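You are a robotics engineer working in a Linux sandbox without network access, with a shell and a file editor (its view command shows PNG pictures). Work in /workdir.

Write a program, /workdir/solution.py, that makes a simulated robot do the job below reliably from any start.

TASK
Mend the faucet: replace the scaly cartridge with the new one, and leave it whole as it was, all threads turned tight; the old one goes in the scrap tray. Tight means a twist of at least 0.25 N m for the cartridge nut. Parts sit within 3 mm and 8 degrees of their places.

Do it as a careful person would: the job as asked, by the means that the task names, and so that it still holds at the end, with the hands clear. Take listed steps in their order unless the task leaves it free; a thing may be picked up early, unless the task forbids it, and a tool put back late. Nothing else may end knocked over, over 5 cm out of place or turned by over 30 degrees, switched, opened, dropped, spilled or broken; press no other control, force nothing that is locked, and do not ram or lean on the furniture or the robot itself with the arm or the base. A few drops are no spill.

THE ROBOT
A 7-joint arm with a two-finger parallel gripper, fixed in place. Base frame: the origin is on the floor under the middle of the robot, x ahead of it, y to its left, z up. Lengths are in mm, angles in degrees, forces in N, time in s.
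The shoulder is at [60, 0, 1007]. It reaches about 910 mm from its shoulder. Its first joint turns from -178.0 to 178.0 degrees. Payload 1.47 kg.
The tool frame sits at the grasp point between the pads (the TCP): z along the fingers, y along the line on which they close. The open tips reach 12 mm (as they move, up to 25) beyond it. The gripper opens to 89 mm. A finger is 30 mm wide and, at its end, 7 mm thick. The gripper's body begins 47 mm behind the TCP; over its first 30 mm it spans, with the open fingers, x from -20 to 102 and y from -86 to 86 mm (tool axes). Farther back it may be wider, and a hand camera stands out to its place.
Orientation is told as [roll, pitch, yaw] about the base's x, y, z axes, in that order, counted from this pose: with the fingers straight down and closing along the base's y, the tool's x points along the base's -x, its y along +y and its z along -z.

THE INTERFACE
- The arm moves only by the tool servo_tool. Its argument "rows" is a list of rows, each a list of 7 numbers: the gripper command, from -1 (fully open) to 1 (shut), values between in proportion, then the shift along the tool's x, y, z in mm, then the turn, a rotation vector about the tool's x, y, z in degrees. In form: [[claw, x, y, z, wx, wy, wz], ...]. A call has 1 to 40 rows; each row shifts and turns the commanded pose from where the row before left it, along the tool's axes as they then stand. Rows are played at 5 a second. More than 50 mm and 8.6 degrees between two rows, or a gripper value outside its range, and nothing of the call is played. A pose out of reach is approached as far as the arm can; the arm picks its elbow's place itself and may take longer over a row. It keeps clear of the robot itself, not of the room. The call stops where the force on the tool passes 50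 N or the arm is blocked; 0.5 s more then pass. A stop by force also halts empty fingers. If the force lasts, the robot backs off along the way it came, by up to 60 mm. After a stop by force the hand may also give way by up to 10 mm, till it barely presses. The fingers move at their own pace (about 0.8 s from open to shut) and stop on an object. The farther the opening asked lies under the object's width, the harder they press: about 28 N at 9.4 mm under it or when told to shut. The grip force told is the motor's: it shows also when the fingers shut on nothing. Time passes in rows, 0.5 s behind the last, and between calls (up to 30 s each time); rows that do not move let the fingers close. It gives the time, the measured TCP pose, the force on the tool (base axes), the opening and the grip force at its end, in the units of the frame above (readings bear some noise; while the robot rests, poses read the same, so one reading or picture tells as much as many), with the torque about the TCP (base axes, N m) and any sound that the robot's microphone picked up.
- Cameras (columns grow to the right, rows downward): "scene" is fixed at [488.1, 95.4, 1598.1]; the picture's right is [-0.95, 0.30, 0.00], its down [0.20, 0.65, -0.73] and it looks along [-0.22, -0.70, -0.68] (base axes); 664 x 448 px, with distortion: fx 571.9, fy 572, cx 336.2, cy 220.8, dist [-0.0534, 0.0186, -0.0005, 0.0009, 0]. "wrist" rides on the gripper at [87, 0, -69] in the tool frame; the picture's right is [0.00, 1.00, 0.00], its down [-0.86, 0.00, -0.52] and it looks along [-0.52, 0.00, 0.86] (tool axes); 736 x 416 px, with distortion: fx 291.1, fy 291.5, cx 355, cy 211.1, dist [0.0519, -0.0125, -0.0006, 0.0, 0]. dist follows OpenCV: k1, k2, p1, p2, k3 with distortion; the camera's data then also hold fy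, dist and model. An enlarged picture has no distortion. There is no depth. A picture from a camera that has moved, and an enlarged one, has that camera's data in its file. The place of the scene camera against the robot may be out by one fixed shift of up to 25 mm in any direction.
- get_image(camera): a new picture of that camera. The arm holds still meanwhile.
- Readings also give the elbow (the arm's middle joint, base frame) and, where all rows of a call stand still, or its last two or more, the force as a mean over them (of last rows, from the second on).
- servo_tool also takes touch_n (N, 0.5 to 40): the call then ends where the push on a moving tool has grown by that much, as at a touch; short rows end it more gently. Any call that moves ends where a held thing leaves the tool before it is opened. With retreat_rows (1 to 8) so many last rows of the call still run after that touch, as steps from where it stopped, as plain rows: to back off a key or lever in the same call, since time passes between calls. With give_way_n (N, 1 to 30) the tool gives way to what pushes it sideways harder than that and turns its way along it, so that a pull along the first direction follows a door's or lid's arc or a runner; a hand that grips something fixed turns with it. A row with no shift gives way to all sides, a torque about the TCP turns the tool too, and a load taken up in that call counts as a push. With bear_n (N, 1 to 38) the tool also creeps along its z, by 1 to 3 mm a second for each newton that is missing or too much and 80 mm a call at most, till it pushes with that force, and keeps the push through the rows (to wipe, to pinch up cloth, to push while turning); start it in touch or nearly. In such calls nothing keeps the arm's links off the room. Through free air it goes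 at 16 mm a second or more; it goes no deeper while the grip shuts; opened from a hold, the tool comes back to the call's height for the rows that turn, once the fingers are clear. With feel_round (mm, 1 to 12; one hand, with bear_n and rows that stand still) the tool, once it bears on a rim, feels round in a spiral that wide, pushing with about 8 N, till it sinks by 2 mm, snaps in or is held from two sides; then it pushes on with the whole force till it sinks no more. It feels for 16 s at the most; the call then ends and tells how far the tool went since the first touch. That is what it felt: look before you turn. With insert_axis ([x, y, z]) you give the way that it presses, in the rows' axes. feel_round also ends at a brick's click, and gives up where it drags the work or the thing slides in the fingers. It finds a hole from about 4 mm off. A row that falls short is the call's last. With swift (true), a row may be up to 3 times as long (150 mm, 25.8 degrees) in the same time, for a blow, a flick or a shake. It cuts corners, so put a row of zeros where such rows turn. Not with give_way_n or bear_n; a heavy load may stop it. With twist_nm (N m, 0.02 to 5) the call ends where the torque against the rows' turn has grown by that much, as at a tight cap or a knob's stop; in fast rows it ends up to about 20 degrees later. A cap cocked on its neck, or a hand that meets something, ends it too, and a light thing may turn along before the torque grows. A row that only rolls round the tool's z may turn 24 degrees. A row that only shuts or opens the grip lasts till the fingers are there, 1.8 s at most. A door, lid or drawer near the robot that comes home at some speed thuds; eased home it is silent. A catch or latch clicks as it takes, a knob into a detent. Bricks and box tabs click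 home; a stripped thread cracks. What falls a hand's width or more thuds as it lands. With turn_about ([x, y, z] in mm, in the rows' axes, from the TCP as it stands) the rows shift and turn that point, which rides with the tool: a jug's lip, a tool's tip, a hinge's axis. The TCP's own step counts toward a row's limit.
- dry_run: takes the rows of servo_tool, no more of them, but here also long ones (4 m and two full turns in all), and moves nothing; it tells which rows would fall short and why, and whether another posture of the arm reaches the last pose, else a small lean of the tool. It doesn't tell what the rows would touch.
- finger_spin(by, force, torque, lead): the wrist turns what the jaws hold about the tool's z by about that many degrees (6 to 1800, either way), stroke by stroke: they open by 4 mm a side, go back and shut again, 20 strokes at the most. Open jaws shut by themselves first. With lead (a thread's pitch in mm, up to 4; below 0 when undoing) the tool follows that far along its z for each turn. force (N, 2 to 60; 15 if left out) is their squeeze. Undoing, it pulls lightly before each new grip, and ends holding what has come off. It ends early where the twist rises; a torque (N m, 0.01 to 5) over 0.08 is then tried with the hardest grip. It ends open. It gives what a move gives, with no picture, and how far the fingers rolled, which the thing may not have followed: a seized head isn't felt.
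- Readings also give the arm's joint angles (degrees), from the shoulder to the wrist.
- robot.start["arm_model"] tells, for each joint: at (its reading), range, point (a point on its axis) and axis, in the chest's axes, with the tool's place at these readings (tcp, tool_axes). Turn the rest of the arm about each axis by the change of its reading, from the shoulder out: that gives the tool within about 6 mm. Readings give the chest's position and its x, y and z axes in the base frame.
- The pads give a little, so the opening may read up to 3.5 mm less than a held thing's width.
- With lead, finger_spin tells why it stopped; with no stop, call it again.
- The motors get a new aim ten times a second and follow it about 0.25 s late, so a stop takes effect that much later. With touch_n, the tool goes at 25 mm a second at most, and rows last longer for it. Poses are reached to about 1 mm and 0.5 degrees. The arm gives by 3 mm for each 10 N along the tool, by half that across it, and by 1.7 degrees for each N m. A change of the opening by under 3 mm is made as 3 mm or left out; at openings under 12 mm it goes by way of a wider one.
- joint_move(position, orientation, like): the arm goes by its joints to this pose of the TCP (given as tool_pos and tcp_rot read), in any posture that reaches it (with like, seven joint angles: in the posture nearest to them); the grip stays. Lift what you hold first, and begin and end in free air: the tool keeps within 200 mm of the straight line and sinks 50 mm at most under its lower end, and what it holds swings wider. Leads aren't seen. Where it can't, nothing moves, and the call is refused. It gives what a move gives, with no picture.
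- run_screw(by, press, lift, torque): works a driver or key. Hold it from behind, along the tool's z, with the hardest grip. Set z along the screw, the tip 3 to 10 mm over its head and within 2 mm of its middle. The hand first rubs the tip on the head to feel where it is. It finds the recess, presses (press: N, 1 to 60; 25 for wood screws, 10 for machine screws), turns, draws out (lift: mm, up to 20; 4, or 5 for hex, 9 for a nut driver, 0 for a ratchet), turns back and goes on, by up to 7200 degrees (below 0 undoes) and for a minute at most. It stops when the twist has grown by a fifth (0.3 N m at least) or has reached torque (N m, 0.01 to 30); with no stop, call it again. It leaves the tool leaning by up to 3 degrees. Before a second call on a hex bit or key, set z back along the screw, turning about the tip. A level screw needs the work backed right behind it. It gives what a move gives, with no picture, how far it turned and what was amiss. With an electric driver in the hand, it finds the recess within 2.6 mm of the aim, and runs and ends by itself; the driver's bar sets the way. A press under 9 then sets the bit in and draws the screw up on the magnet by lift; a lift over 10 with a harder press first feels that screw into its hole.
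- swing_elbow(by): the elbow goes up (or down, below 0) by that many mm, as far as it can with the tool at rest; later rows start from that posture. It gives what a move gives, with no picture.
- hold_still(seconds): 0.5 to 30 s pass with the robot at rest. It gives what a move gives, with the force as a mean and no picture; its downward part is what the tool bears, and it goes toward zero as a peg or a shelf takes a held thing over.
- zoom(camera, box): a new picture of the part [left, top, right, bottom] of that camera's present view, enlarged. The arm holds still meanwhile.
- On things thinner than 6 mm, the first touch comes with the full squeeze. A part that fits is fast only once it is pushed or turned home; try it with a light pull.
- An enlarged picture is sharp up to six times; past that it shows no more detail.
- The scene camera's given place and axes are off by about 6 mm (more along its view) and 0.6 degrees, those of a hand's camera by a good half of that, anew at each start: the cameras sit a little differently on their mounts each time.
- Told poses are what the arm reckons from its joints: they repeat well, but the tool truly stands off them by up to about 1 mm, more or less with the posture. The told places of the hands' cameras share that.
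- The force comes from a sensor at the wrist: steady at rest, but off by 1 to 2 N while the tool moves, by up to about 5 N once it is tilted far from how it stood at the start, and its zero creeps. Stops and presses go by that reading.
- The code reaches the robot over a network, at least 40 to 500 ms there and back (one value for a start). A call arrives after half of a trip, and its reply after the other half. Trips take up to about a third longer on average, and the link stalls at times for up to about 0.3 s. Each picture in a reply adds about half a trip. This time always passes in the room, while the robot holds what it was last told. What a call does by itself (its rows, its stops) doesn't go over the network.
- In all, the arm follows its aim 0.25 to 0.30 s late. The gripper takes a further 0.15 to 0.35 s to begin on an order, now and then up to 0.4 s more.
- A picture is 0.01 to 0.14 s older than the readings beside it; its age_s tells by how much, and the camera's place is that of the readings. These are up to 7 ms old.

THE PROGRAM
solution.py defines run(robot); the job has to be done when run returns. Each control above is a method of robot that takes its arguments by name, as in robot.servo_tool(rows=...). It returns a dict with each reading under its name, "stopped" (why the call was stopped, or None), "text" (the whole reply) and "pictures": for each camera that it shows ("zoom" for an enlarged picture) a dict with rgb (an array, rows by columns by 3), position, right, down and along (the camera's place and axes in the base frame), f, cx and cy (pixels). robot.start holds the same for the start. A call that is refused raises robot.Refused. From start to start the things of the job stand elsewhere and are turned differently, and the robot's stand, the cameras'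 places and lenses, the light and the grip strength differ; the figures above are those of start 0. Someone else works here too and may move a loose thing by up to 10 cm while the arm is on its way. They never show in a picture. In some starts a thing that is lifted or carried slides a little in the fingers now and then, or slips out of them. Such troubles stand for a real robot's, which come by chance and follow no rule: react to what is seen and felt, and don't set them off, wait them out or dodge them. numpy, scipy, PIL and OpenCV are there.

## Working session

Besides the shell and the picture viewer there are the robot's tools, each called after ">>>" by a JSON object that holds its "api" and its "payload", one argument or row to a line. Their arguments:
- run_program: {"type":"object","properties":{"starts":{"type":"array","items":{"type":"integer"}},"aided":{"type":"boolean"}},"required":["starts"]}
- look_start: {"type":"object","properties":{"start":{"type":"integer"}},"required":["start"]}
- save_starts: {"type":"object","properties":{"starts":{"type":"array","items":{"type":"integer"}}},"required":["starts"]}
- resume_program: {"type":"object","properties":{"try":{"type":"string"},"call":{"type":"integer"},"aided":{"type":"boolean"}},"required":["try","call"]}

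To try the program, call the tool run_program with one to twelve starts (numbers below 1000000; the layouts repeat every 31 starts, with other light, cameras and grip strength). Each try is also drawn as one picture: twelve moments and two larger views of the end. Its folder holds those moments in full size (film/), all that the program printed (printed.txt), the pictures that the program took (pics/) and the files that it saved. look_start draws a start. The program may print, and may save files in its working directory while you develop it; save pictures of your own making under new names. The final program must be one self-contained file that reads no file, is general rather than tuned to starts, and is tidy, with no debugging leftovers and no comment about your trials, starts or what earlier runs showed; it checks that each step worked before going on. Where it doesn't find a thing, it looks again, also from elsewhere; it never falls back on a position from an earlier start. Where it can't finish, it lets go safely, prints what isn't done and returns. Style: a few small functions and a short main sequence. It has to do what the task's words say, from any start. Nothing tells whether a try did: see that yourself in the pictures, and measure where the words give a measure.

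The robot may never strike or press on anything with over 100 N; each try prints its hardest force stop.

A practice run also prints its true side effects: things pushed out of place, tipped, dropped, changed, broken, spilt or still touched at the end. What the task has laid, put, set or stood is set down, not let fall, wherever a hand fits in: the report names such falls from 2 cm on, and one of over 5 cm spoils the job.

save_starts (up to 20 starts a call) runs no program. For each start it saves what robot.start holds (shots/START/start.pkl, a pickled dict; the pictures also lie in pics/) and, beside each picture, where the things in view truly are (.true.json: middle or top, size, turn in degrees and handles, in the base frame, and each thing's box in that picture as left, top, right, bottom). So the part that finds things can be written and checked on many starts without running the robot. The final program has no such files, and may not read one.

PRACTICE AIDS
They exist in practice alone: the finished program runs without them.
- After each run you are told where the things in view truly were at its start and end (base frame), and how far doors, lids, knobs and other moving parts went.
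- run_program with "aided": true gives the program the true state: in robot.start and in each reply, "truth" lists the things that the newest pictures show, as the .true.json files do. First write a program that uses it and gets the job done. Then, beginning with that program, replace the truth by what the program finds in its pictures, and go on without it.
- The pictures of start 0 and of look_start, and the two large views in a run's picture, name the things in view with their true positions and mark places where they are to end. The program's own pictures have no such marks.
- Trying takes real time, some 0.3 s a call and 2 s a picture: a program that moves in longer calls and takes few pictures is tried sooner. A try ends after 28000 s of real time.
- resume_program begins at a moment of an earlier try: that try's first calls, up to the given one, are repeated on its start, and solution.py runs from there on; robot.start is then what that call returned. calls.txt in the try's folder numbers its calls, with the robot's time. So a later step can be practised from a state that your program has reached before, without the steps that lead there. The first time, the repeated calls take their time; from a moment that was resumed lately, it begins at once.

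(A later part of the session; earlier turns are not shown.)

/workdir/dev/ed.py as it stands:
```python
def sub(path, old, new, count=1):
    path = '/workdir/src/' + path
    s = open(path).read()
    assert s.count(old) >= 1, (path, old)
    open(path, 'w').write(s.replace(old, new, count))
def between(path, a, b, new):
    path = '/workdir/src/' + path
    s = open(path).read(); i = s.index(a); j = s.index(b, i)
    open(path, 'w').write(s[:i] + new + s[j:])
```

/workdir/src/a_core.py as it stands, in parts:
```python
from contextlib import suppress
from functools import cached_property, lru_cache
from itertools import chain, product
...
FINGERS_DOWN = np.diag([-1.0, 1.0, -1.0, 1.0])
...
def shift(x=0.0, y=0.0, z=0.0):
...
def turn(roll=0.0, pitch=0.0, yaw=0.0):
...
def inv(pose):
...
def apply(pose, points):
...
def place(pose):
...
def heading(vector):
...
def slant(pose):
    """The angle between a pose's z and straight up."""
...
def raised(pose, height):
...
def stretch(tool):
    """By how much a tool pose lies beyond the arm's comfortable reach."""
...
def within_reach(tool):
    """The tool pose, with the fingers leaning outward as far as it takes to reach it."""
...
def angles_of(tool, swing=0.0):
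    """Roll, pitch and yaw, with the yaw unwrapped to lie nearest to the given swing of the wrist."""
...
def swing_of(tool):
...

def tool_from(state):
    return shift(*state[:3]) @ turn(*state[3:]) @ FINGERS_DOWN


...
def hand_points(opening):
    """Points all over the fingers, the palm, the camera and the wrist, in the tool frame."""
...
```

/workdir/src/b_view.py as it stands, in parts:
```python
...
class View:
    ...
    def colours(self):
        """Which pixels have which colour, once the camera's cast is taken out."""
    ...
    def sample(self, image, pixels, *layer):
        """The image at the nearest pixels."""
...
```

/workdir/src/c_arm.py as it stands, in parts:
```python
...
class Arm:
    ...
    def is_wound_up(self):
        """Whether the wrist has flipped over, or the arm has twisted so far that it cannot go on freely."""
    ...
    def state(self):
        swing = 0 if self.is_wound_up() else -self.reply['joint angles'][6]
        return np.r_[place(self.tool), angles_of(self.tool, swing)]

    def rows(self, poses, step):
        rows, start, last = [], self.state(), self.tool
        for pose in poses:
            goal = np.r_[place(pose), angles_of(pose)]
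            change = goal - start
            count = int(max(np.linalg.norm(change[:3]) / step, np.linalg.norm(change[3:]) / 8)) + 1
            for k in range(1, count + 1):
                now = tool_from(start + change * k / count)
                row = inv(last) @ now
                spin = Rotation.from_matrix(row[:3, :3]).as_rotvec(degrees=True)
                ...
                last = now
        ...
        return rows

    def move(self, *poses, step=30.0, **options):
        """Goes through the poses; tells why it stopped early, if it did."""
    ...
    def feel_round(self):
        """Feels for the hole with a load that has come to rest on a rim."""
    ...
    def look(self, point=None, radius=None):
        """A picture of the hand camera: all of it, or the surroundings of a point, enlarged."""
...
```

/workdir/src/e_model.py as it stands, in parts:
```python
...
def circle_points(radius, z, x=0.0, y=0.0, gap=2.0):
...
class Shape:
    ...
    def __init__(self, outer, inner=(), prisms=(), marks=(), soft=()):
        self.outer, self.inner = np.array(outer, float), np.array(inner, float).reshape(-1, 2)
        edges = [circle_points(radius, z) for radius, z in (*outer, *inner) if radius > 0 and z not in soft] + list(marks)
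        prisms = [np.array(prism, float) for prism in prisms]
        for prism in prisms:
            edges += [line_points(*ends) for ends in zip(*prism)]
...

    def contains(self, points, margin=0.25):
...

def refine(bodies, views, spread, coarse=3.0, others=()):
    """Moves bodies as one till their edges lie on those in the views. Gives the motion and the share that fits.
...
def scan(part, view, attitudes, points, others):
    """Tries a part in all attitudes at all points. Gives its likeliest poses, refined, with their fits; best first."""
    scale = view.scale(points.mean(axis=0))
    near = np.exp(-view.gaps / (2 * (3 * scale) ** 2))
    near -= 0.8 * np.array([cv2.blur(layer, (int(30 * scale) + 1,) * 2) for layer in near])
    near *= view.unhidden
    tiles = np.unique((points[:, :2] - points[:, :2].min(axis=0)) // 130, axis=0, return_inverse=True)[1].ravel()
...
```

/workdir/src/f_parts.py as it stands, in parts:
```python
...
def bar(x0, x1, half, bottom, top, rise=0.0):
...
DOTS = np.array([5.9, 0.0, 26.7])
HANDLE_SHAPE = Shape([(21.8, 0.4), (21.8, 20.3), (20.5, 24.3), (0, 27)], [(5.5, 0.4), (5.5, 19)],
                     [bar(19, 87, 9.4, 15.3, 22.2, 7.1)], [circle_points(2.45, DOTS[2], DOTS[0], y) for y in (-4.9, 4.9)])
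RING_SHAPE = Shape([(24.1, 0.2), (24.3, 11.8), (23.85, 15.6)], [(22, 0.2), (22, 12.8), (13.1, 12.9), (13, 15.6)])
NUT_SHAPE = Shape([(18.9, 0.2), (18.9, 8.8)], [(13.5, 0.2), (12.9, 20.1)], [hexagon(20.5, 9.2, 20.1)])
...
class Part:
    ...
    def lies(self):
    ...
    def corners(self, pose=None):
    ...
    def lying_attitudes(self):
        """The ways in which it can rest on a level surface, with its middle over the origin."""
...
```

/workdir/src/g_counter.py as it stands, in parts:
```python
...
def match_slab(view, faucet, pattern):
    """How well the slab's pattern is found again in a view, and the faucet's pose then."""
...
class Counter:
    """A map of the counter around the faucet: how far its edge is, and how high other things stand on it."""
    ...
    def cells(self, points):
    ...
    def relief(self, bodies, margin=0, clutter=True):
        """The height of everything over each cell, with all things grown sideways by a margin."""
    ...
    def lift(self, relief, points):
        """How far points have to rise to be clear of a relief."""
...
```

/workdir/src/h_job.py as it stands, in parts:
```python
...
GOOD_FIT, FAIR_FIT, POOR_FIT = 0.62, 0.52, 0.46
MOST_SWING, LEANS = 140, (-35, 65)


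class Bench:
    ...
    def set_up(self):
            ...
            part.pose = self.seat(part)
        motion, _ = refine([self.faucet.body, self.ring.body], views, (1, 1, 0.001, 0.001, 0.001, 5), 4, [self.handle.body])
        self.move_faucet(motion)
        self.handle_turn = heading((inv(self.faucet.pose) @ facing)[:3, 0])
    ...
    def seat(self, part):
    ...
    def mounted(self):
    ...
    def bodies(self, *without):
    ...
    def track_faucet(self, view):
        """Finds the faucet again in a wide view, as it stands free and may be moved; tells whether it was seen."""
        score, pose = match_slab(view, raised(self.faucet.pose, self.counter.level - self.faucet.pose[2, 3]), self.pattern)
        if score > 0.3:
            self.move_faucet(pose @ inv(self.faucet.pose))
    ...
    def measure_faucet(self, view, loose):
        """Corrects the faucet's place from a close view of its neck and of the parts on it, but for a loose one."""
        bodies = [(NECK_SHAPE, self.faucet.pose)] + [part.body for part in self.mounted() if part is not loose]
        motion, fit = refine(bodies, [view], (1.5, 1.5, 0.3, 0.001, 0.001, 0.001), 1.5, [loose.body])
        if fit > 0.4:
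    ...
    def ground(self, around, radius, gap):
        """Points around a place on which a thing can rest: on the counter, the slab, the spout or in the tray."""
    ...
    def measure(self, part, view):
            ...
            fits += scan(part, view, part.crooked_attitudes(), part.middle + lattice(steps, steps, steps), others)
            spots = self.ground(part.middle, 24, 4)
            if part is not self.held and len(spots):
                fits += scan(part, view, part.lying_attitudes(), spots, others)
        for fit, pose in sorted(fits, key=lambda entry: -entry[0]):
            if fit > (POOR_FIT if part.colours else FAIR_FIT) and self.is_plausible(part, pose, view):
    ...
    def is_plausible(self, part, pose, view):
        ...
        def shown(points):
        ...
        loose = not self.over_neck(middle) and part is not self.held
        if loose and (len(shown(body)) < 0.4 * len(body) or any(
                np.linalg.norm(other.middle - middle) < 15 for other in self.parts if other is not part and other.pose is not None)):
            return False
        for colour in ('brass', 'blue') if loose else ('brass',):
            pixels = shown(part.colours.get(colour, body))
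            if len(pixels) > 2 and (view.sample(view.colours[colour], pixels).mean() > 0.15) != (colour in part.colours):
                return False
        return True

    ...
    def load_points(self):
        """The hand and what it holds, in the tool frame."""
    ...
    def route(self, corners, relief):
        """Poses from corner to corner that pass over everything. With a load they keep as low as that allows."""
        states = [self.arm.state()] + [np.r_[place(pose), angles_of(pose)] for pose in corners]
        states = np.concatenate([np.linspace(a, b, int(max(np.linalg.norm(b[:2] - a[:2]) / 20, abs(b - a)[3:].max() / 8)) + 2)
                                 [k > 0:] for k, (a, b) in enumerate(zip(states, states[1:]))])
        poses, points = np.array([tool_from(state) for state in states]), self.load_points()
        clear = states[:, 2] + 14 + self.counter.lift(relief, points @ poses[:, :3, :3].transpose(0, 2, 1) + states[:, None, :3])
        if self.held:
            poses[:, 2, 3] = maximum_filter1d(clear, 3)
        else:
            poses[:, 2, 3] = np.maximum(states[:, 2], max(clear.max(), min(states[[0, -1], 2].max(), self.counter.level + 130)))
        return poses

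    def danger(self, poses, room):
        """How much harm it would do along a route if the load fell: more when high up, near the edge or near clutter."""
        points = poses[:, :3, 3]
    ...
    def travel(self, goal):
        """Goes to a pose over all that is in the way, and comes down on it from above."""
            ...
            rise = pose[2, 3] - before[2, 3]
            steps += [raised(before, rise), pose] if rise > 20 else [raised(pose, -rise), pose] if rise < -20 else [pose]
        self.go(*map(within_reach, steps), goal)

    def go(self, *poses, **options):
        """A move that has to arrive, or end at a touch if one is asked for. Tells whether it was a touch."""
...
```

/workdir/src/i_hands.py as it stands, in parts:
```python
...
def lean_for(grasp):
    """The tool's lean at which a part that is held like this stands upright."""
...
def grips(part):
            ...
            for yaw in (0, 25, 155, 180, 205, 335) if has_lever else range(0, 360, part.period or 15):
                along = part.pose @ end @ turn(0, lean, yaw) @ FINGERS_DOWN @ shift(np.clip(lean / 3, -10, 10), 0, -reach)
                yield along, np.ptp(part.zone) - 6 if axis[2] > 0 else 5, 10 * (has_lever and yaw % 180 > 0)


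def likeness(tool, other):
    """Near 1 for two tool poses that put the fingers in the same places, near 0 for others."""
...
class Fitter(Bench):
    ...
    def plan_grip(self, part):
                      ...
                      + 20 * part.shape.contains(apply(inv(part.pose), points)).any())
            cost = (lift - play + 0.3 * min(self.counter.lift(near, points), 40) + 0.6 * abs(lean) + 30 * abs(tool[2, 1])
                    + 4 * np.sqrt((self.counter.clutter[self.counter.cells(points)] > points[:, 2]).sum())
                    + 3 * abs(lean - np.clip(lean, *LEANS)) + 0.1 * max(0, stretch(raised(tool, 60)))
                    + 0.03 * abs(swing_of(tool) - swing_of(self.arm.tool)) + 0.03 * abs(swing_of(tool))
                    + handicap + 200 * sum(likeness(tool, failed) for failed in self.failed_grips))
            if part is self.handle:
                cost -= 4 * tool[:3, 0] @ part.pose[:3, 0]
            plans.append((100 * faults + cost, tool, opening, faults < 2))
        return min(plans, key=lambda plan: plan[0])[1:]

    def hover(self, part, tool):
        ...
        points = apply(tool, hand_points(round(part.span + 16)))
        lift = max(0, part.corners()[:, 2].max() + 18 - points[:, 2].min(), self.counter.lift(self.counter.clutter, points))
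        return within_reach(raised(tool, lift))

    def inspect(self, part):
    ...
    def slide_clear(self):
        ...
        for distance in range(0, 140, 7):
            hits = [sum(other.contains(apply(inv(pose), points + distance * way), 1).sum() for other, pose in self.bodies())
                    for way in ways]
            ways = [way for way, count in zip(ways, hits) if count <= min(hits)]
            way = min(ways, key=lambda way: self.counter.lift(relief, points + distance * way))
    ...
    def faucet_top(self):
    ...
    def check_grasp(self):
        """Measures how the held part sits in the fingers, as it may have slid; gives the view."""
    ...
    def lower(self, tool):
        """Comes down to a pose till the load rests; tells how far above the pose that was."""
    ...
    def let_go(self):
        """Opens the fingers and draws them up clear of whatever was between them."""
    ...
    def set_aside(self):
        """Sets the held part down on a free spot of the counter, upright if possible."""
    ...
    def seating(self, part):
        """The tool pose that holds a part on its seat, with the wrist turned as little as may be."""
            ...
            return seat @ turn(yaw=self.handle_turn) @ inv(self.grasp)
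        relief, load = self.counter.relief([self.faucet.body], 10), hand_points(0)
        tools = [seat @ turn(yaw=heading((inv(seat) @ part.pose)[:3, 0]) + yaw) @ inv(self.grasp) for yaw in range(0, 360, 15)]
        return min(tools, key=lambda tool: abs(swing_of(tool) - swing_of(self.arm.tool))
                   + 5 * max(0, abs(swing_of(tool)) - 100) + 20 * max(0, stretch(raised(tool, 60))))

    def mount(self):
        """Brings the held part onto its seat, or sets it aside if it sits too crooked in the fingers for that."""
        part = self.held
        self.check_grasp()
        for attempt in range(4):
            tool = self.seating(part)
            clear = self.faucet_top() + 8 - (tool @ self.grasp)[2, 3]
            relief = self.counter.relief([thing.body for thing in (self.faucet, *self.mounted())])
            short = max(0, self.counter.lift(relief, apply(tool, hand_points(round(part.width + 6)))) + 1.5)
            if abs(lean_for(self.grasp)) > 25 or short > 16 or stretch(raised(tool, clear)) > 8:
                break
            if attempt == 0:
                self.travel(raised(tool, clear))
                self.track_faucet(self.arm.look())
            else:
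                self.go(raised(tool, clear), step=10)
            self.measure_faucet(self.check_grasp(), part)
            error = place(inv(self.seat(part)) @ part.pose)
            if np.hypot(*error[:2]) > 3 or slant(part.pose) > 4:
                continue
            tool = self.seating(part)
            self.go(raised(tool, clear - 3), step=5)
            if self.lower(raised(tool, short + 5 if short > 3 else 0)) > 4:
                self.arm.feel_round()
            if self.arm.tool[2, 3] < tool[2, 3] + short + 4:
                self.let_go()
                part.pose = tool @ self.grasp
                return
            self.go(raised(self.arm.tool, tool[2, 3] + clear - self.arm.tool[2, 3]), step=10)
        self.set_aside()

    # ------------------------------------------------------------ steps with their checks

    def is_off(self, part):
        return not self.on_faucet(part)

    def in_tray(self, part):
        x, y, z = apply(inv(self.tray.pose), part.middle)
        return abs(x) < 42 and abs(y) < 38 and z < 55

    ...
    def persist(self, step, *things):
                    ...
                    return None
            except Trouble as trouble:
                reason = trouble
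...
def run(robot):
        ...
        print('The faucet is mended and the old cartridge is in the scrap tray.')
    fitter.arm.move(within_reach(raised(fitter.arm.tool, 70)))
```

```bash
cd /workdir && cp -r src /tmp/src_backup_ctx5 && python - <<'E'
import sys; sys.path.insert(0,'dev')
from ed import sub
sub('a_core.py', "from contextlib import suppress\n", '''"""Mends a faucet: swaps its scaly cartridge for the new one and puts the old one in the scrap tray.

The hand camera is calibrated on the two dots of the handle. Every part is then measured by fitting its edges to a
close picture: before it is gripped, while it is held and after it is set down. A step is repeated till its result
is seen, and a part that was moved or has slipped out of the fingers is searched for and picked up where it lies.
"""
from contextlib import suppress
''')
sub('e_model.py', """        edges = [circle_points(radius, z) for radius, z in (*outer, *inner) if radius > 0 and z not in soft] + list(marks)
""", """        edges = [circle_points(radius, z) for radius, z in (*outer, *inner) if radius > 0 and z not in soft]
        edges += marks
""")
sub('f_parts.py', """                     [bar(19, 87, 9.4, 15.3, 22.2, 7.1)], [circle_points(2.45, DOTS[2], DOTS[0], y) for y in (-4.9, 4.9)])
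""", """                     prisms=[bar(19, 87, 9.4, 15.3, 22.2, 7.1)],
                     marks=[circle_points(2.45, DOTS[2], DOTS[0], y) for y in (-4.9, 4.9)])
""")
sub('e_model.py', "def refine(bodies, views, spread, coarse=3.0, others=()):", "def refine(bodies, views, spread, coarse=3.0, others=()):")
sub('h_job.py', "MOST_SWING, LEANS = 140, (-35, 65)\n", "MOST_SWING, LEANS = 140, (-35, 65)\nFIXED = 0.001\n")
sub('h_job.py', """        motion, _ = refine([self.faucet.body, self.ring.body], views, (1, 1, 0.001, 0.001, 0.001, 5), 4, [self.handle.body])
""", """        spread = (1, 1, FIXED, FIXED, FIXED, 5)
        motion, _ = refine([self.faucet.body, self.ring.body], views, spread, 4, [self.handle.body])
""")
sub('h_job.py', "(1.5, 1.5, 0.3, 0.001, 0.001, 0.001)", "(1.5, 1.5, 0.3, FIXED, FIXED, FIXED)")
sub('h_job.py', """        score, pose = match_slab(view, raised(self.faucet.pose, self.counter.level - self.faucet.pose[2, 3]), self.pattern)
""", """        on_counter = raised(self.faucet.pose, self.counter.level - self.faucet.pose[2, 3])
        score, pose = match_slab(view, on_counter, self.pattern)
""")
sub('h_job.py', """        if loose and (len(shown(body)) < 0.4 * len(body) or any(
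                np.linalg.norm(other.middle - middle) < 15 for other in self.parts if other is not part and other.pose is not None)):
            return False
        for colour in ('brass', 'blue') if loose else ('brass',):
            pixels = shown(part.colours.get(colour, body))
            if len(pixels) > 2 and (view.sample(view.colours[colour], pixels).mean() > 0.15) != (colour in part.colours):
                return False
""", """        taken = any(np.linalg.norm(other.middle - middle) < 15
                    for other in self.parts if other is not part and other.pose is not None)
        if loose and (taken or len(shown(body)) < 0.4 * len(body)):
            return False
        for colour in ('brass', 'blue') if loose else ('brass',):
            coloured = view.sample(view.colours[colour], shown(part.colours.get(colour, body)))
            if len(coloured) > 2 and (coloured.mean() > 0.15) != (colour in part.colours):
                return False
""")
sub('h_job.py', """        states = [self.arm.state()] + [np.r_[place(pose), angles_of(pose)] for pose in corners]
        states = np.concatenate([np.linspace(a, b, int(max(np.linalg.norm(b[:2] - a[:2]) / 20, abs(b - a)[3:].max() / 8)) + 2)
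                                 [k > 0:] for k, (a, b) in enumerate(zip(states, states[1:]))])
        poses, points = np.array([tool_from(state) for state in states]), self.load_points()
        clear = states[:, 2] + 14 + self.counter.lift(relief, points @ poses[:, :3, :3].transpose(0, 2, 1) + states[:, None, :3])
        if self.held:
            poses[:, 2, 3] = maximum_filter1d(clear, 3)
        else:
            poses[:, 2, 3] = np.maximum(states[:, 2], max(clear.max(), min(states[[0, -1], 2].max(), self.counter.level + 130)))
        return poses
""", """        states = [self.arm.state()]
        for corner in corners:
            change = state_of(corner) - states[-1]
            count = int(max(np.linalg.norm(change[:2]) / 20, abs(change[3:]).max() / 8)) + 1
            states.extend(np.linspace(states[-1], state_of(corner), count + 1)[1:])
        poses, points = np.array([tool_from(state) for state in states]), self.load_points()
        heights = poses[:, 2, 3]
        clear = heights + 14 + self.counter.lift(relief, np.array([apply(pose, points) for pose in poses]))
        cruise = max(clear.max(), min(max(heights[0], heights[-1]), self.counter.level + 130))
        poses[:, 2, 3] = maximum_filter1d(clear, 3) if self.held else np.maximum(heights, cruise)
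        return poses
""")
sub('a_core.py', """def tool_from(state):
""", """def state_of(tool, swing=0.0):
    \"\"\"A tool pose as x, y, z, roll, pitch and yaw: the terms in which moves are straight.\"\"\"
    return np.r_[place(tool), angles_of(tool, swing)]


def tool_from(state):
""")
sub('c_arm.py', """        swing = 0 if self.is_wound_up() else -self.reply['joint angles'][6]
        return np.r_[place(self.tool), angles_of(self.tool, swing)]
""", """        return state_of(self.tool, 0 if self.is_wound_up() else -self.reply['joint angles'][6])
""")
sub('c_arm.py', "goal = np.r_[place(pose), angles_of(pose)]", "goal = state_of(pose)")
sub('h_job.py', '"""How much harm it would do along a route if the load fell: more when high up, near the edge or near clutter."""', '"""The harm that a fall of the load would do along a route: more high up, near the edge or near clutter."""')
sub('h_job.py', """            steps += [raised(before, rise), pose] if rise > 20 else [raised(pose, -rise), pose] if rise < -20 else [pose]
""", """            if abs(rise) > 20:
                steps.append(raised(before, rise) if rise > 0 else raised(pose, -rise))
            steps.append(pose)
""")
sub('i_hands.py', """                along = part.pose @ end @ turn(0, lean, yaw) @ FINGERS_DOWN @ shift(np.clip(lean / 3, -10, 10), 0, -reach)
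                yield along, np.ptp(part.zone) - 6 if axis[2] > 0 else 5, 10 * (has_lever and yaw % 180 > 0)
""", """                along = part.pose @ end @ turn(0, lean, yaw) @ FINGERS_DOWN
                yield (along @ shift(np.clip(lean / 3, -10, 10), 0, -reach),
                       np.ptp(part.zone) - 6 if axis[2] > 0 else 5, 10 * (has_lever and yaw % 180 > 0))
""")
sub('i_hands.py', """            cost = (lift - play + 0.3 * min(self.counter.lift(near, points), 40) + 0.6 * abs(lean) + 30 * abs(tool[2, 1])
                    + 4 * np.sqrt((self.counter.clutter[self.counter.cells(points)] > points[:, 2]).sum())
                    + 3 * abs(lean - np.clip(lean, *LEANS)) + 0.1 * max(0, stretch(raised(tool, 60)))
                    + 0.03 * abs(swing_of(tool) - swing_of(self.arm.tool)) + 0.03 * abs(swing_of(tool))
                    + handicap + 200 * sum(likeness(tool, failed) for failed in self.failed_grips))
            if part is self.handle:
                cost -= 4 * tool[:3, 0] @ part.pose[:3, 0]
            plans.append((100 * faults + cost, tool, opening, faults < 2))
""", """            crowding = (lift - play + 0.3 * min(self.counter.lift(near, points), 40)
                        + 4 * np.sqrt((self.counter.clutter[self.counter.cells(points)] > points[:, 2]).sum()))
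            crookedness = 0.6 * abs(lean) + 3 * abs(lean - np.clip(lean, *LEANS)) + 30 * abs(tool[2, 1])
            effort = (0.1 * max(0, stretch(raised(tool, 60)))
                      + 0.03 * abs(swing_of(tool) - swing_of(self.arm.tool)) + 0.03 * abs(swing_of(tool)))
            handicap += 200 * sum(likeness(tool, failed) for failed in self.failed_grips)
            if part is self.handle:
                handicap -= 4 * tool[:3, 0] @ part.pose[:3, 0]
            plans.append((100 * faults + crowding + crookedness + effort + handicap, tool, opening, faults < 2))
""")
sub('i_hands.py', """        lift = max(0, part.corners()[:, 2].max() + 18 - points[:, 2].min(), self.counter.lift(self.counter.clutter, points))
        return within_reach(raised(tool, lift))
""", """        over_part = part.corners()[:, 2].max() + 18 - points[:, 2].min()
        return within_reach(raised(tool, max(0, over_part, self.counter.lift(self.counter.clutter, points))))
""")
sub('i_hands.py', """            hits = [sum(other.contains(apply(inv(pose), points + distance * way), 1).sum() for other, pose in self.bodies())
                    for way in ways]
""", """            hits = [sum(shape.contains(apply(inv(pose), points + distance * way), 1).sum()
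                        for shape, pose in self.bodies()) for way in ways]
""")
sub('i_hands.py', """        relief, load = self.counter.relief([self.faucet.body], 10), hand_points(0)
        tools = [seat @ turn(yaw=heading((inv(seat) @ part.pose)[:3, 0]) + yaw) @ inv(self.grasp) for yaw in range(0, 360, 15)]
""", """        present = heading((inv(seat) @ part.pose)[:3, 0])
        tools = [seat @ turn(yaw=present + yaw) @ inv(self.grasp) for yaw in range(0, 360, 15)]
""")
E
cat src/*.py | awk 'length>120 {print NR": "length": "$0}' | cut -c1-170
cat > dev/unused.py <<'E'
import ast,re,sys,glob
src=''.join(open(f).read() for f in sorted(glob.glob('/workdir/src/*.py')))
t=ast.parse(src)
words=re.findall(r'[A-Za-z_]\w*',src)
from collections import Counter
c=Counter(words)
for n in ast.walk(t):
    if isinstance(n,(ast.FunctionDef,ast.ClassDef)) and c[n.name]<2: print('unused def',n.name)
    if isinstance(n,ast.FunctionDef):
        st={x.id for x in ast.walk(n) if isinstance(x,ast.Name) and isinstance(x.ctx,ast.Store)}|{a.arg for a in n.args.args}
        ld={x.id for x in ast.walk(n) if isinstance(x,ast.Name) and isinstance(x.ctx,ast.Load)}
        u=st-ld-{'_','self'}
        if u: print('unused local',n.name,u)
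        if n.end_lineno-n.lineno>24: print('long',n.name,n.end_lineno-n.lineno)
for n in t.body:
    if isinstance(n,ast.Assign):
        for x in ast.walk(n):
            if isinstance(x,ast.Name) and isinstance(x.ctx,ast.Store) and c[x.id]<2: print('unused global',x.id)
    if isinstance(n,(ast.Import,ast.ImportFrom)):
        for a in n.names:
            if c[(a.asname or a.name)]<2: print('unused import',a.name)
at=Counter(x.attr for x in ast.walk(t) if isinstance(x,ast.Attribute) and isinstance(x.ctx,ast.Load))
for x in ast.walk(t):
    if isinstance(x,ast.Attribute) and isinstance(x.ctx,ast.Store) and not at[x.attr]: print('unused attr',x.attr)
print(len(src.splitlines()),'lines')
E
python dev/unused.py
```

```text
long refine 27
unused def run
long mount 29
1383 lines
```

```bash
cd /workdir && python - <<'E'
import sys; sys.path.insert(0,'dev')
from ed import sub, between
between('i_hands.py', "    def mount(self):", "    # ------------------------------------------------------------ steps with", '''    def mount(self):
        """Brings the held part onto its seat, or sets it aside if it sits too crooked in the fingers for that."""
        part = self.held
        self.check_grasp()
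        for attempt in range(4):
            tool = self.seating(part)
            clear = self.faucet_top() + 8 - (tool @ self.grasp)[2, 3]
            relief = self.counter.relief([thing.body for thing in (self.faucet, *self.mounted())])
            short = max(0, self.counter.lift(relief, apply(tool, hand_points(round(part.width + 6)))) + 1.5)
            if abs(lean_for(self.grasp)) > 25 or short > 16 or stretch(raised(tool, clear)) > 8:
                break
            if attempt == 0:
                self.travel(raised(tool, clear))
                self.track_faucet(self.arm.look())
            else:
                self.go(raised(tool, clear), step=10)
            self.measure_faucet(self.check_grasp(), part)
            error = place(inv(self.seat(part)) @ part.pose)
            if np.hypot(*error[:2]) <= 3 and slant(part.pose) <= 4 and self.insert(clear, short):
                return
        self.set_aside()

    def insert(self, clear, short):
        """Lowers the held part from a clear height to its seat, but for what the fingers fall short, and lets go.

        Tells whether it went in; if it did not, it is lifted again.
        """
        part, tool = self.held, self.seating(self.held)
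        self.go(raised(tool, clear - 3), step=5)
        if self.lower(raised(tool, short + 5 if short > 3 else 0)) > 4:
            self.arm.feel_round()
        if self.arm.tool[2, 3] >= tool[2, 3] + short + 4:
            self.go(raised(self.arm.tool, tool[2, 3] + clear - self.arm.tool[2, 3]), step=10)
            return False
        self.let_go()
        part.pose = tool @ self.grasp
        return True

''')
sub('e_model.py', """best first.\"\"\"
    scale = view.scale(points.mean(axis=0))
""", """best first.\"\"\"
    if not len(points):
        return []
    scale = view.scale(points.mean(axis=0))
""")
sub('h_job.py', """            spots = self.ground(part.middle, 24, 4)
            if part is not self.held and len(spots):
                fits += scan(part, view, part.lying_attitudes(), spots, others)
""", """            if part is not self.held:
                fits += scan(part, view, part.lying_attitudes(), self.ground(part.middle, 24, 4), others)
""")
sub('i_hands.py', "except Trouble as trouble:", "except (Trouble, self.arm.robot.Refused) as trouble:")
sub('i_hands.py', """    fitter.arm.move(within_reach(raised(fitter.arm.tool, 70)))
""", """    fitter.arm.move(raised(fitter.arm.tool, 70))
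""")
E
tail -3 src/i_hands.py; python dev/unused.py; sh dev/mk.sh; grep -n "raised(fitter" -r runs/030_start52/*.py 2>/dev/null | head -2
```

```text
    fitter.arm.move(raised(fitter.arm.tool, 70))


long refine 27
unused def run
1391 lines
1359:    fitter.arm.move(within_reach(raised(fitter.arm.tool, 70)))
```

>>> {"api": "run_program", "payload": {
  "starts": [60,61,62,63,64,65,66,67,68,69,70,71],
  "aided": true
}}

```text
start 60: the program ran to its end; ended at 619 s after 223 calls; force stops 0; side effects: none; picture: runs/031_start60/film.png
truly, at the start (base frame, mm): new cartridge middle [380.0, -302.0, 860.0], turned 139.0 degrees; faucet handle middle [493.0, -334.0, 983.0], turned -135.0 degrees; cover ring middle [470.0, -357.0, 960.0], turned -135.0 degrees; mixer scrap top [341.0, -534.0, 824.0], turned -103.0 degrees; spare faucet body middle [491.0, -337.0, 886.0], turned -135.0 degrees
truly, at the end (base frame, mm): faucet handle middle [493.0, -334.0, 983.0], turned -135.0 degrees; cover ring middle [470.0, -357.0, 960.0], turned -132.0 degrees; scaly cartridge middle [337.0, -535.0, 864.0], turned -152.0 degrees; mixer scrap top [341.0, -534.0, 824.0], turned -103.0 degrees; scrap tray middle [341.0, -534.0, 831.0], turned -103.0 degrees; towel tongs middle [507.0, -514.0, 828.0], turned -135.0 degrees; sprung arm of the tongs middle [516.0, -543.0, 828.0], turned to 12.0 degrees (shut 0.0, open 12.0); hair dryer middle [585.0, -685.0, 853.0], turned -135.0 degrees; spare faucet body middle [490.0, -337.0, 886.0], turned -135.0 degrees; hair dryer switch middle [553.0, -726.0, 872.0], slid to 0.0 (shut 0.0, open 18.0)
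truly, parts that move: sprung arm of the tongs turns from 0 (shut) to 12 (open) degrees: 12 at the start, 12 to 12 on the way, 12 at the end; makeup mirror head turns from 0 (shut) to 35 (open) degrees: -0 at the start, -0 to -0 on the way, -0 at the end; straightener arm turns from -9 (shut) to 0 (open) degrees: -9 at the start, -9 to -9 on the way, -9 at the end; hair dryer switch slides from 0 (shut) to 18 (open) mm: 0 at the start, 0 to 0 on the way, 0 at the end
The faucet is mended and the old cartridge is in the scrap tray.
0 troubles

start 61: the program ran to its end; ended at 556 s after 221 calls; force stops 0; side effects: none; picture: runs/031_start61/film.png
truly, at the start (base frame, mm): new cartridge middle [350.0, -524.0, 860.0], turned 172.0 degrees; faucet handle middle [493.0, -475.0, 983.0], turned -135.0 degrees; cover ring middle [470.0, -498.0, 960.0], turned -135.0 degrees; mixer scrap top [287.0, -619.0, 824.0], turned -161.0 degrees
truly, at the end (base frame, mm): faucet handle middle [492.0, -475.0, 983.0], turned -134.0 degrees; cover ring middle [470.0, -499.0, 960.0], turned 163.0 degrees; scaly cartridge middle [286.0, -619.0, 864.0], turned -161.0 degrees; mixer scrap top [287.0, -619.0, 824.0], turned -161.0 degrees; scrap tray middle [287.0, -619.0, 831.0], turned -161.0 degrees; towel tongs middle [507.0, -655.0, 828.0], turned -135.0 degrees; spare faucet body middle [490.0, -478.0, 886.0], turned -135.0 degrees; sprung arm of the tongs middle [516.0, -684.0, 828.0], turned to 12.0 degrees (shut 0.0, open 12.0); hair dryer middle [585.0, -827.0, 853.0], turned -135.0 degrees; hair dryer switch middle [553.0, -867.0, 872.0], slid to 0.0 (shut 0.0, open 18.0); lipstick cap middle [651.0, -537.0, 871.0], turned -135.0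 degrees; lipstick middle [651.0, -537.0, 853.0], turned -135.0 degrees; right bench drawer middle [504.0, -571.0, 669.0], slid to 0.0 (shut 0.0, open 400.0)
truly, parts that move: sprung arm of the tongs turns from 0 (shut) to 12 (open) degrees: 12 at the start, 12 to 12 on the way, 12 at the end; straightener arm turns from -9 (shut) to 0 (open) degrees: -9 at the start, -9 to -9 on the way, -9 at the end; right bench drawer slides from 0 (shut) to 400 (open) mm: 0 at the start, 0 to 0 on the way, 0 at the end; hair dryer switch slides from 0 (shut) to 18 (open) mm: 0 at the start, 0 to 0 on the way, 0 at the end
The faucet is mended and the old cartridge is in the scrap tray.
0 troubles

start 62: the program ran to its end; ended at 616 s after 226 calls; force stops 0; side effects: none; picture: runs/031_start62/film.png
truly, at the start (base frame, mm): new cartridge middle [335.0, -475.0, 860.0], turned -81.0 degrees; faucet handle middle [529.0, -440.0, 983.0], turned -135.0 degrees; cover ring middle [506.0, -463.0, 960.0], turned -135.0 degrees; mixer scrap top [344.0, -638.0, 824.0], turned -106.0 degrees
truly, at the end (base frame, mm): faucet handle middle [529.0, -440.0, 983.0], turned -135.0 degrees; cover ring middle [506.0, -463.0, 960.0], turned -136.0 degrees; scaly cartridge middle [347.0, -638.0, 864.0], turned -161.0 degrees; mixer scrap top [344.0, -638.0, 824.0], turned -106.0 degrees; scrap tray middle [344.0, -638.0, 831.0], turned -106.0 degrees; towel tongs middle [542.0, -620.0, 828.0], turned -135.0 degrees; sprung arm of the tongs middle [551.0, -649.0, 828.0], turned to 12.0 degrees (shut 0.0, open 12.0); spare faucet body middle [526.0, -443.0, 886.0], turned -135.0 degrees; hair dryer middle [621.0, -791.0, 853.0], turned -135.0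 degrees
truly, parts that move: sprung arm of the tongs turns from 0 (shut) to 12 (open) degrees: 12 at the start, 12 to 12 on the way, 12 at the end; straightener arm turns from -9 (shut) to 0 (open) degrees: -9 at the start, -9 to -9 on the way, -9 at the end; makeup mirror head turns from 0 (shut) to 35 (open) degrees: -0 at the start, -0 to -0 on the way, -0 at the end; hair dryer switch slides from 0 (shut) to 18 (open) mm: 0 at the start, 0 to 0 on the way, 0 at the end
The faucet is mended and the old cartridge is in the scrap tray.
0 troubles

start 63: the program ran to its end; ended at 563 s after 222 calls; force stops 0; side effects: none; picture: runs/031_start63/film.png
truly, at the start (base frame, mm): new cartridge middle [481.0, -329.0, 860.0], turned -175.0 degrees; faucet handle middle [599.0, -369.0, 983.0], turned -135.0 degrees; cover ring middle [576.0, -392.0, 960.0], turned -135.0 degrees; mixer scrap top [410.0, -525.0, 824.0], turned -78.0 degrees
truly, at the end (base frame, mm): faucet handle middle [599.0, -369.0, 984.0], turned -135.0 degrees; cover ring middle [576.0, -392.0, 960.0], turned -72.0 degrees; scaly cartridge middle [409.0, -524.0, 864.0], turned -160.0 degrees; mixer scrap top [410.0, -525.0, 824.0], turned -78.0 degrees; scrap tray middle [410.0, -525.0, 831.0], turned -78.0 degrees; towel tongs middle [613.0, -549.0, 828.0], turned -135.0 degrees; sprung arm of the tongs middle [622.0, -578.0, 828.0], turned to 12.0 degrees (shut 0.0, open 12.0); spare faucet body middle [596.0, -372.0, 886.0], turned -135.0 degrees; hair dryer middle [691.0, -721.0, 853.0], turned -135.0 degrees; hair dryer switch middle [659.0, -761.0, 872.0], slid to 0.0 (shut 0.0, open 18.0); lipstick cap middle [757.0, -431.0, 871.0], turned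 -135.0 degrees; lipstick middle [757.0, -431.0, 853.0], turned -135.0 degrees; right bench drawer middle [610.0, -465.0, 669.0], slid to 0.0 (shut 0.0, open 400.0)
truly, parts that move: sprung arm of the tongs turns from 0 (shut) to 12 (open) degrees: 12 at the start, 12 to 12 on the way, 12 at the end; straightener arm turns from -9 (shut) to 0 (open) degrees: -9 at the start, -9 to -9 on the way, -9 at the end; makeup mirror head turns from 0 (shut) to 35 (open) degrees: -0 at the start, -0 to -0 on the way, -0 at the end; right bench drawer slides from 0 (shut) to 400 (open) mm: 0 at the start, 0 to 0 on the way, 0 at the end; hair dryer switch slides from 0 (shut) to 18 (open) mm: 0 at the start, 0 to 0 on the way, 0 at the end
The faucet is mended and the old cartridge is in the scrap tray.
0 troubles

start 64: the program ran to its end; ended at 544 s after 219 calls; force stops 0; side effects: none; picture: runs/031_start64/film.png
truly, at the start (base frame, mm): new cartridge middle [354.0, -535.0, 860.0], turned 24.0 degrees; faucet handle middle [493.0, -476.0, 983.0], turned -135.0 degrees; cover ring middle [470.0, -499.0, 960.0], turned -135.0 degrees; mixer scrap top [265.0, -652.0, 824.0], turned -62.0 degrees
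truly, at the end (base frame, mm): faucet handle middle [492.0, -475.0, 983.0], turned -133.0 degrees; cover ring middle [470.0, -499.0, 960.0], turned -124.0 degrees; scaly cartridge middle [270.0, -649.0, 864.0], turned -146.0 degrees; mixer scrap top [265.0, -652.0, 824.0], turned -62.0 degrees; scrap tray middle [265.0, -652.0, 831.0], turned -62.0 degrees; towel tongs middle [507.0, -655.0, 828.0], turned -135.0 degrees; sprung arm of the tongs middle [516.0, -685.0, 828.0], turned to 12.0 degrees (shut 0.0, open 12.0); spare faucet body middle [490.0, -478.0, 886.0], turned -135.0 degrees; hair dryer middle [585.0, -827.0, 853.0], turned -135.0 degrees; hair dryer switch middle [553.0, -867.0, 872.0], slid to 0.0 (shut 0.0, open 18.0); right bench drawer middle [504.0, -571.0, 669.0], slid to 0.0 (shut 0.0, open 400.0); lipstick cap middle [651.0, -537.0, 871.0], turned -135.0 degrees; lipstick middle [651.0, -537.0, 853.0], turned -135.0 degrees
truly, parts that move: sprung arm of the tongs turns from 0 (shut) to 12 (open) degrees: 12 at the start, 12 to 12 on the way, 12 at the end; straightener arm turns from -9 (shut) to 0 (open) degrees: -9 at the start, -9 to -9 on the way, -9 at the end; right bench drawer slides from 0 (shut) to 400 (open) mm: 0 at the start, 0 to 0 on the way, 0 at the end; hair dryer switch slides from 0 (shut) to 18 (open) mm: 0 at the start, 0 to 0 on the way, 0 at the end
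The faucet is mended and the old cartridge is in the scrap tray.
0 troubles

start 65: the program ran to its end; ended at 584 s after 225 calls; force stops 0; side effects: none; picture: runs/031_start65/film.png
truly, at the start (base frame, mm): new cartridge middle [453.0, -269.0, 860.0], turned 37.0 degrees; faucet handle middle [564.0, -334.0, 983.0], turned -135.0 degrees; cover ring middle [541.0, -357.0, 960.0], turned -135.0 degrees; mixer scrap top [392.0, -474.0, 824.0], turned 123.0 degrees
truly, at the end (base frame, mm): faucet handle middle [565.0, -335.0, 983.0], turned -137.0 degrees; cover ring middle [541.0, -357.0, 960.0], turned 27.0 degrees; scaly cartridge middle [392.0, -474.0, 864.0], turned -144.0 degrees; mixer scrap top [392.0, -474.0, 824.0], turned 123.0 degrees; scrap tray middle [392.0, -474.0, 831.0], turned 123.0 degrees; towel tongs middle [578.0, -514.0, 828.0], turned -135.0 degrees; spare faucet body middle [561.0, -337.0, 886.0], turned -135.0 degrees; sprung arm of the tongs middle [586.0, -543.0, 828.0], turned to 12.0 degrees (shut 0.0, open 12.0); hair dryer middle [656.0, -685.0, 853.0], turned -135.0 degrees; lipstick cap middle [721.0, -396.0, 871.0], turned -135.0 degrees; hair dryer switch middle [624.0, -726.0, 872.0], slid to 0.0 (shut 0.0, open 18.0); lipstick middle [721.0, -396.0, 853.0], turned -135.0 degrees; right bench drawer middle [575.0, -430.0, 669.0], slid to 0.0 (shut 0.0, open 400.0); straightener arm middle [794.0, -575.0, 872.0], turned to -9.0 degrees (shut -9.0, open 0.0); makeup sponge middle [781.0, -357.0, 834.0]
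truly, parts that move: sprung arm of the tongs turns from 0 (shut) to 12 (open) degrees: 12 at the start, 12 to 12 on the way, 12 at the end; straightener arm turns from -9 (shut) to 0 (open) degrees: -9 at the start, -9 to -9 on the way, -9 at the end; makeup mirror head turns from 0 (shut) to 35 (open) degrees: -0 at the start, -0 to -0 on the way, -0 at the end; right bench drawer slides from 0 (shut) to 400 (open) mm: 0 at the start, 0 to 0 on the way, 0 at the end; hair dryer switch slides from 0 (shut) to 18 (open) mm: 0 at the start, 0 to 0 on the way, 0 at the end
The faucet is mended and the old cartridge is in the scrap tray.
0 troubles

start 66: the program ran to its end; ended at 562 s after 220 calls; force stops 0; side effects: none; picture: runs/031_start66/film.png
truly, at the start (base frame, mm): new cartridge middle [402.0, -354.0, 860.0], turned -88.0 degrees; faucet handle middle [493.0, -405.0, 983.0], turned -135.0 degrees; cover ring middle [470.0, -428.0, 960.0], turned -135.0 degrees; mixer scrap top [301.0, -584.0, 824.0], turned 159.0 degrees; spare faucet body middle [491.0, -407.0, 886.0], turned -135.0 degrees; scrap tray middle [301.0, -584.0, 831.0], turned 159.0 degrees
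truly, at the end (base frame, mm): faucet handle middle [493.0, -404.0, 983.0], turned -134.0 degrees; cover ring middle [470.0, -428.0, 960.0], turned -138.0 degrees; scaly cartridge middle [299.0, -583.0, 864.0], turned -159.0 degrees; mixer scrap top [301.0, -584.0, 824.0], turned 159.0 degrees; scrap tray middle [301.0, -584.0, 831.0], turned 159.0 degrees; towel tongs middle [507.0, -585.0, 828.0], turned -135.0 degrees; sprung arm of the tongs middle [516.0, -614.0, 828.0], turned to 12.0 degrees (shut 0.0, open 12.0); spare faucet body middle [490.0, -407.0, 886.0], turned -135.0 degrees; hair dryer middle [585.0, -756.0, 853.0], turned -135.0 degrees; hair dryer switch middle [553.0, -797.0, 872.0], slid to 0.0 (shut 0.0, open 18.0); lipstick cap middle [651.0, -467.0, 871.0], turned -135.0 degrees; lipstick middle [651.0, -467.0, 853.0], turned -135.0 degrees; right bench drawer middle [504.0, -500.0, 669.0], slid to 0.0 (shut 0.0, open 400.0)
truly, parts that move: sprung arm of the tongs turns from 0 (shut) to 12 (open) degrees: 12 at the start, 12 to 12 on the way, 12 at the end; straightener arm turns from -9 (shut) to 0 (open) degrees: -9 at the start, -9 to -9 on the way, -9 at the end; right bench drawer slides from 0 (shut) to 400 (open) mm: 0 at the start, 0 to 0 on the way, 0 at the end; hair dryer switch slides from 0 (shut) to 18 (open) mm: 0 at the start, 0 to 0 on the way, 0 at the end
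The faucet is mended and the old cartridge is in the scrap tray.
0 troubles

start 67: the program ran to its end; ended at 665 s after 231 calls; force stops 0; side effects: none; picture: runs/031_start67/film.png
truly, at the start (base frame, mm): new cartridge middle [433.0, -360.0, 860.0], turned 129.0 degrees; faucet handle middle [529.0, -440.0, 983.0], turned -135.0 degrees; cover ring middle [506.0, -463.0, 960.0], turned -135.0 degrees; mixer scrap top [375.0, -548.0, 824.0], turned 21.0 degrees
truly, at the end (base frame, mm): faucet handle middle [528.0, -439.0, 983.0], turned -134.0 degrees; cover ring middle [506.0, -463.0, 960.0], turned 151.0 degrees; scaly cartridge middle [374.0, -548.0, 864.0], turned -150.0 degrees; mixer scrap top [375.0, -548.0, 824.0], turned 21.0 degrees; scrap tray middle [375.0, -548.0, 831.0], turned 21.0 degrees; spare faucet body middle [526.0, -443.0, 886.0], turned -135.0 degrees
truly, parts that move: sprung arm of the tongs turns from 0 (shut) to 12 (open) degrees: 12 at the start, 12 to 12 on the way, 12 at the end; straightener arm turns from -9 (shut) to 0 (open) degrees: -9 at the start, -9 to -9 on the way, -9 at the end; makeup mirror head turns from 0 (shut) to 35 (open) degrees: -0 at the start, -0 to -0 on the way, -0 at the end; hair dryer switch slides from 0 (shut) to 18 (open) mm: 0 at the start, 0 to 0 on the way, 0 at the end
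The faucet is mended and the old cartridge is in the scrap tray.
0 troubles

start 68: the program ran to its end; ended at 616 s after 230 calls; force stops 0; side effects: none; picture: runs/031_start68/film.png
truly, at the start (base frame, mm): new cartridge middle [460.0, -356.0, 860.0], turned -166.0 degrees; faucet handle middle [599.0, -369.0, 983.0], turned -135.0 degrees; cover ring middle [576.0, -392.0, 960.0], turned -135.0 degrees; mixer scrap top [416.0, -480.0, 824.0], turned -49.0 degrees
truly, at the end (base frame, mm): faucet handle middle [599.0, -370.0, 983.0], turned -135.0 degrees; cover ring middle [576.0, -392.0, 960.0], turned -152.0 degrees; scaly cartridge middle [417.0, -479.0, 864.0], turned -144.0 degrees; mixer scrap top [416.0, -480.0, 824.0], turned -49.0 degrees; scrap tray middle [416.0, -480.0, 831.0], turned -49.0 degrees; spare faucet body middle [597.0, -372.0, 886.0], turned -135.0 degrees; towel tongs middle [613.0, -549.0, 828.0], turned -135.0 degrees; sprung arm of the tongs middle [622.0, -578.0, 828.0], turned to 12.0 degrees (shut 0.0, open 12.0); hair dryer middle [691.0, -721.0, 853.0], turned -135.0 degrees; lipstick cap middle [757.0, -431.0, 871.0], turned -135.0 degrees; lipstick middle [757.0, -431.0, 853.0], turned -135.0 degrees; right bench drawer middle [610.0, -465.0, 669.0], slid to 0.0 (shut 0.0, open 400.0); hair dryer switch middle [659.0, -761.0, 872.0], slid to 0.0 (shut 0.0, open 18.0); makeup sponge middle [817.0, -392.0, 834.0]
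truly, parts that move: sprung arm of the tongs turns from 0 (shut) to 12 (open) degrees: 12 at the start, 12 to 12 on the way, 12 at the end; straightener arm turns from -9 (shut) to 0 (open) degrees: -9 at the start, -9 to -9 on the way, -9 at the end; makeup mirror head turns from 0 (shut) to 35 (open) degrees: -0 at the start, -0 to -0 on the way, -0 at the end; right bench drawer slides from 0 (shut) to 400 (open) mm: 0 at the start, 0 to 0 on the way, 0 at the end; hair dryer switch slides from 0 (shut) to 18 (open) mm: 0 at the start, 0 to 0 on the way, 0 at the end
The faucet is mended and the old cartridge is in the scrap tray.
0 troubles

start 69: the program ran to its end; ended at 648 s after 239 calls; force stops 0; side effects: none; picture: runs/031_start69/film.png
truly, at the start (base frame, mm): new cartridge middle [229.0, -400.0, 860.0], turned -121.0 degrees; faucet handle middle [423.0, -405.0, 983.0], turned -135.0 degrees; cover ring middle [400.0, -428.0, 960.0], turned -135.0 degrees; mixer scrap top [256.0, -581.0, 824.0], turned -117.0 degrees; spare faucet body middle [420.0, -407.0, 886.0], turned -135.0 degrees
truly, at the end (base frame, mm): faucet handle middle [421.0, -404.0, 983.0], turned -134.0 degrees; cover ring middle [399.0, -428.0, 960.0], turned -133.0 degrees; scaly cartridge middle [255.0, -579.0, 864.0], turned -161.0 degrees; mixer scrap top [256.0, -581.0, 824.0], turned -117.0 degrees; scrap tray middle [256.0, -581.0, 831.0], turned -117.0 degrees; towel tongs middle [436.0, -585.0, 828.0], turned -135.0 degrees; sprung arm of the tongs middle [445.0, -614.0, 828.0], turned to 12.0 degrees (shut 0.0, open 12.0); spare faucet body middle [420.0, -407.0, 886.0], turned -135.0 degrees; hair dryer middle [515.0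, -756.0, 853.0], turned -135.0 degrees; hair dryer switch middle [482.0, -797.0, 872.0], slid to 0.0 (shut 0.0, open 18.0); lipstick cap middle [580.0, -467.0, 871.0], turned -135.0 degrees; right bench drawer middle [433.0, -500.0, 669.0], slid to 0.0 (shut 0.0, open 400.0); straightener arm middle [653.0, -646.0, 872.0], turned to -9.0 degrees (shut -9.0, open 0.0)
truly, parts that move: sprung arm of the tongs turns from 0 (shut) to 12 (open) degrees: 12 at the start, 12 to 12 on the way, 12 at the end; straightener arm turns from -9 (shut) to 0 (open) degrees: -9 at the start, -9 to -9 on the way, -9 at the end; makeup mirror head turns from 0 (shut) to 35 (open) degrees: -0 at the start, -0 to -0 on the way, -0 at the end; right bench drawer slides from 0 (shut) to 400 (open) mm: 0 at the start, 0 to 0 on the way, 0 at the end; hair dryer switch slides from 0 (shut) to 18 (open) mm: 0 at the start, 0 to 0 on the way, 0 at the end; wax warmer dial turns from 0 (shut) to 180 (open) degrees: 0 at the start, 0 to 0 on the way, 0 at the end
The faucet is mended and the old cartridge is in the scrap tray.
0 troubles

start 70: the program ran to its end; ended at 611 s after 228 calls; force stops 0; side effects: none; picture: runs/031_start70/film.png
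truly, at the start (base frame, mm): new cartridge middle [260.0, -438.0, 860.0], turned -160.0 degrees; faucet handle middle [458.0, -440.0, 983.0], turned -135.0 degrees; cover ring middle [435.0, -463.0, 960.0], turned -135.0 degrees; mixer scrap top [243.0, -606.0, 824.0], turned 137.0 degrees
truly, at the end (base frame, mm): faucet handle middle [458.0, -440.0, 983.0], turned -134.0 degrees; cover ring middle [435.0, -463.0, 960.0], turned 165.0 degrees; scaly cartridge middle [244.0, -601.0, 864.0], turned -161.0 degrees; mixer scrap top [243.0, -606.0, 824.0], turned 137.0 degrees; scrap tray middle [243.0, -606.0, 831.0], turned 137.0 degrees; towel tongs middle [472.0, -620.0, 828.0], turned -135.0 degrees; sprung arm of the tongs middle [480.0, -649.0, 828.0], turned to 12.0 degrees (shut 0.0, open 12.0); spare faucet body middle [455.0, -443.0, 886.0], turned -135.0 degrees; hair dryer middle [550.0, -791.0, 853.0], turned -135.0 degrees; hair dryer switch middle [518.0, -832.0, 872.0], slid to 0.0 (shut 0.0, open 18.0); lipstick cap middle [615.0, -502.0, 871.0], turned -135.0 degrees; right bench drawer middle [469.0, -536.0, 669.0], slid to 0.0 (shut 0.0, open 400.0); lipstick middle [615.0, -502.0, 853.0], turned -135.0 degrees
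truly, parts that move: sprung arm of the tongs turns from 0 (shut) to 12 (open) degrees: 12 at the start, 12 to 12 on the way, 12 at the end; straightener arm turns from -9 (shut) to 0 (open) degrees: -9 at the start, -9 to -9 on the way, -9 at the end; right bench drawer slides from 0 (shut) to 400 (open) mm: 0 at the start, 0 to 0 on the way, 0 at the end; hair dryer switch slides from 0 (shut) to 18 (open) mm: 0 at the start, 0 to 0 on the way, 0 at the end
The faucet is mended and the old cartridge is in the scrap tray.
0 troubles

start 71: the program ran to its end; ended at 618 s after 224 calls; force stops 0; side effects: none; picture: runs/031_start71/film.png
truly, at the start (base frame, mm): new cartridge middle [386.0, -417.0, 860.0], turned 103.0 degrees; faucet handle middle [564.0, -405.0, 983.0], turned -135.0 degrees; cover ring middle [541.0, -428.0, 960.0], turned -135.0 degrees; mixer scrap top [391.0, -544.0, 824.0], turned -127.0 degrees
truly, at the end (base frame, mm): faucet handle middle [564.0, -405.0, 984.0], turned -135.0 degrees; cover ring middle [541.0, -428.0, 960.0], turned -134.0 degrees; scaly cartridge middle [389.0, -542.0, 864.0], turned -163.0 degrees; mixer scrap top [391.0, -544.0, 824.0], turned -127.0 degrees; scrap tray middle [391.0, -544.0, 831.0], turned -127.0 degrees; spare faucet body middle [561.0, -407.0, 886.0], turned -135.0 degrees; towel tongs middle [578.0, -585.0, 828.0], turned -135.0 degrees; sprung arm of the tongs middle [586.0, -614.0, 828.0], turned to 12.0 degrees (shut 0.0, open 12.0); hair dryer middle [656.0, -756.0, 853.0], turned -135.0 degrees; lipstick cap middle [721.0, -467.0, 871.0], turned -135.0 degrees; hair dryer switch middle [624.0, -797.0, 872.0], slid to 0.0 (shut 0.0, open 18.0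); lipstick middle [721.0, -467.0, 853.0], turned -135.0 degrees; right bench drawer middle [575.0, -500.0, 669.0], slid to 0.0 (shut 0.0, open 400.0); straightener arm middle [794.0, -646.0, 872.0], turned to -9.0 degrees (shut -9.0, open 0.0); makeup sponge middle [781.0, -428.0, 834.0]
truly, parts that move: sprung arm of the tongs turns from 0 (shut) to 12 (open) degrees: 12 at the start, 12 to 12 on the way, 12 at the end; straightener arm turns from -9 (shut) to 0 (open) degrees: -9 at the start, -9 to -9 on the way, -9 at the end; right bench drawer slides from 0 (shut) to 400 (open) mm: 0 at the start, 0 to 0 on the way, 0 at the end; hair dryer switch slides from 0 (shut) to 18 (open) mm: 0 at the start, 0 to 0 on the way, 0 at the end
The faucet is mended and the old cartridge is in the scrap tray.
0 troubles
```

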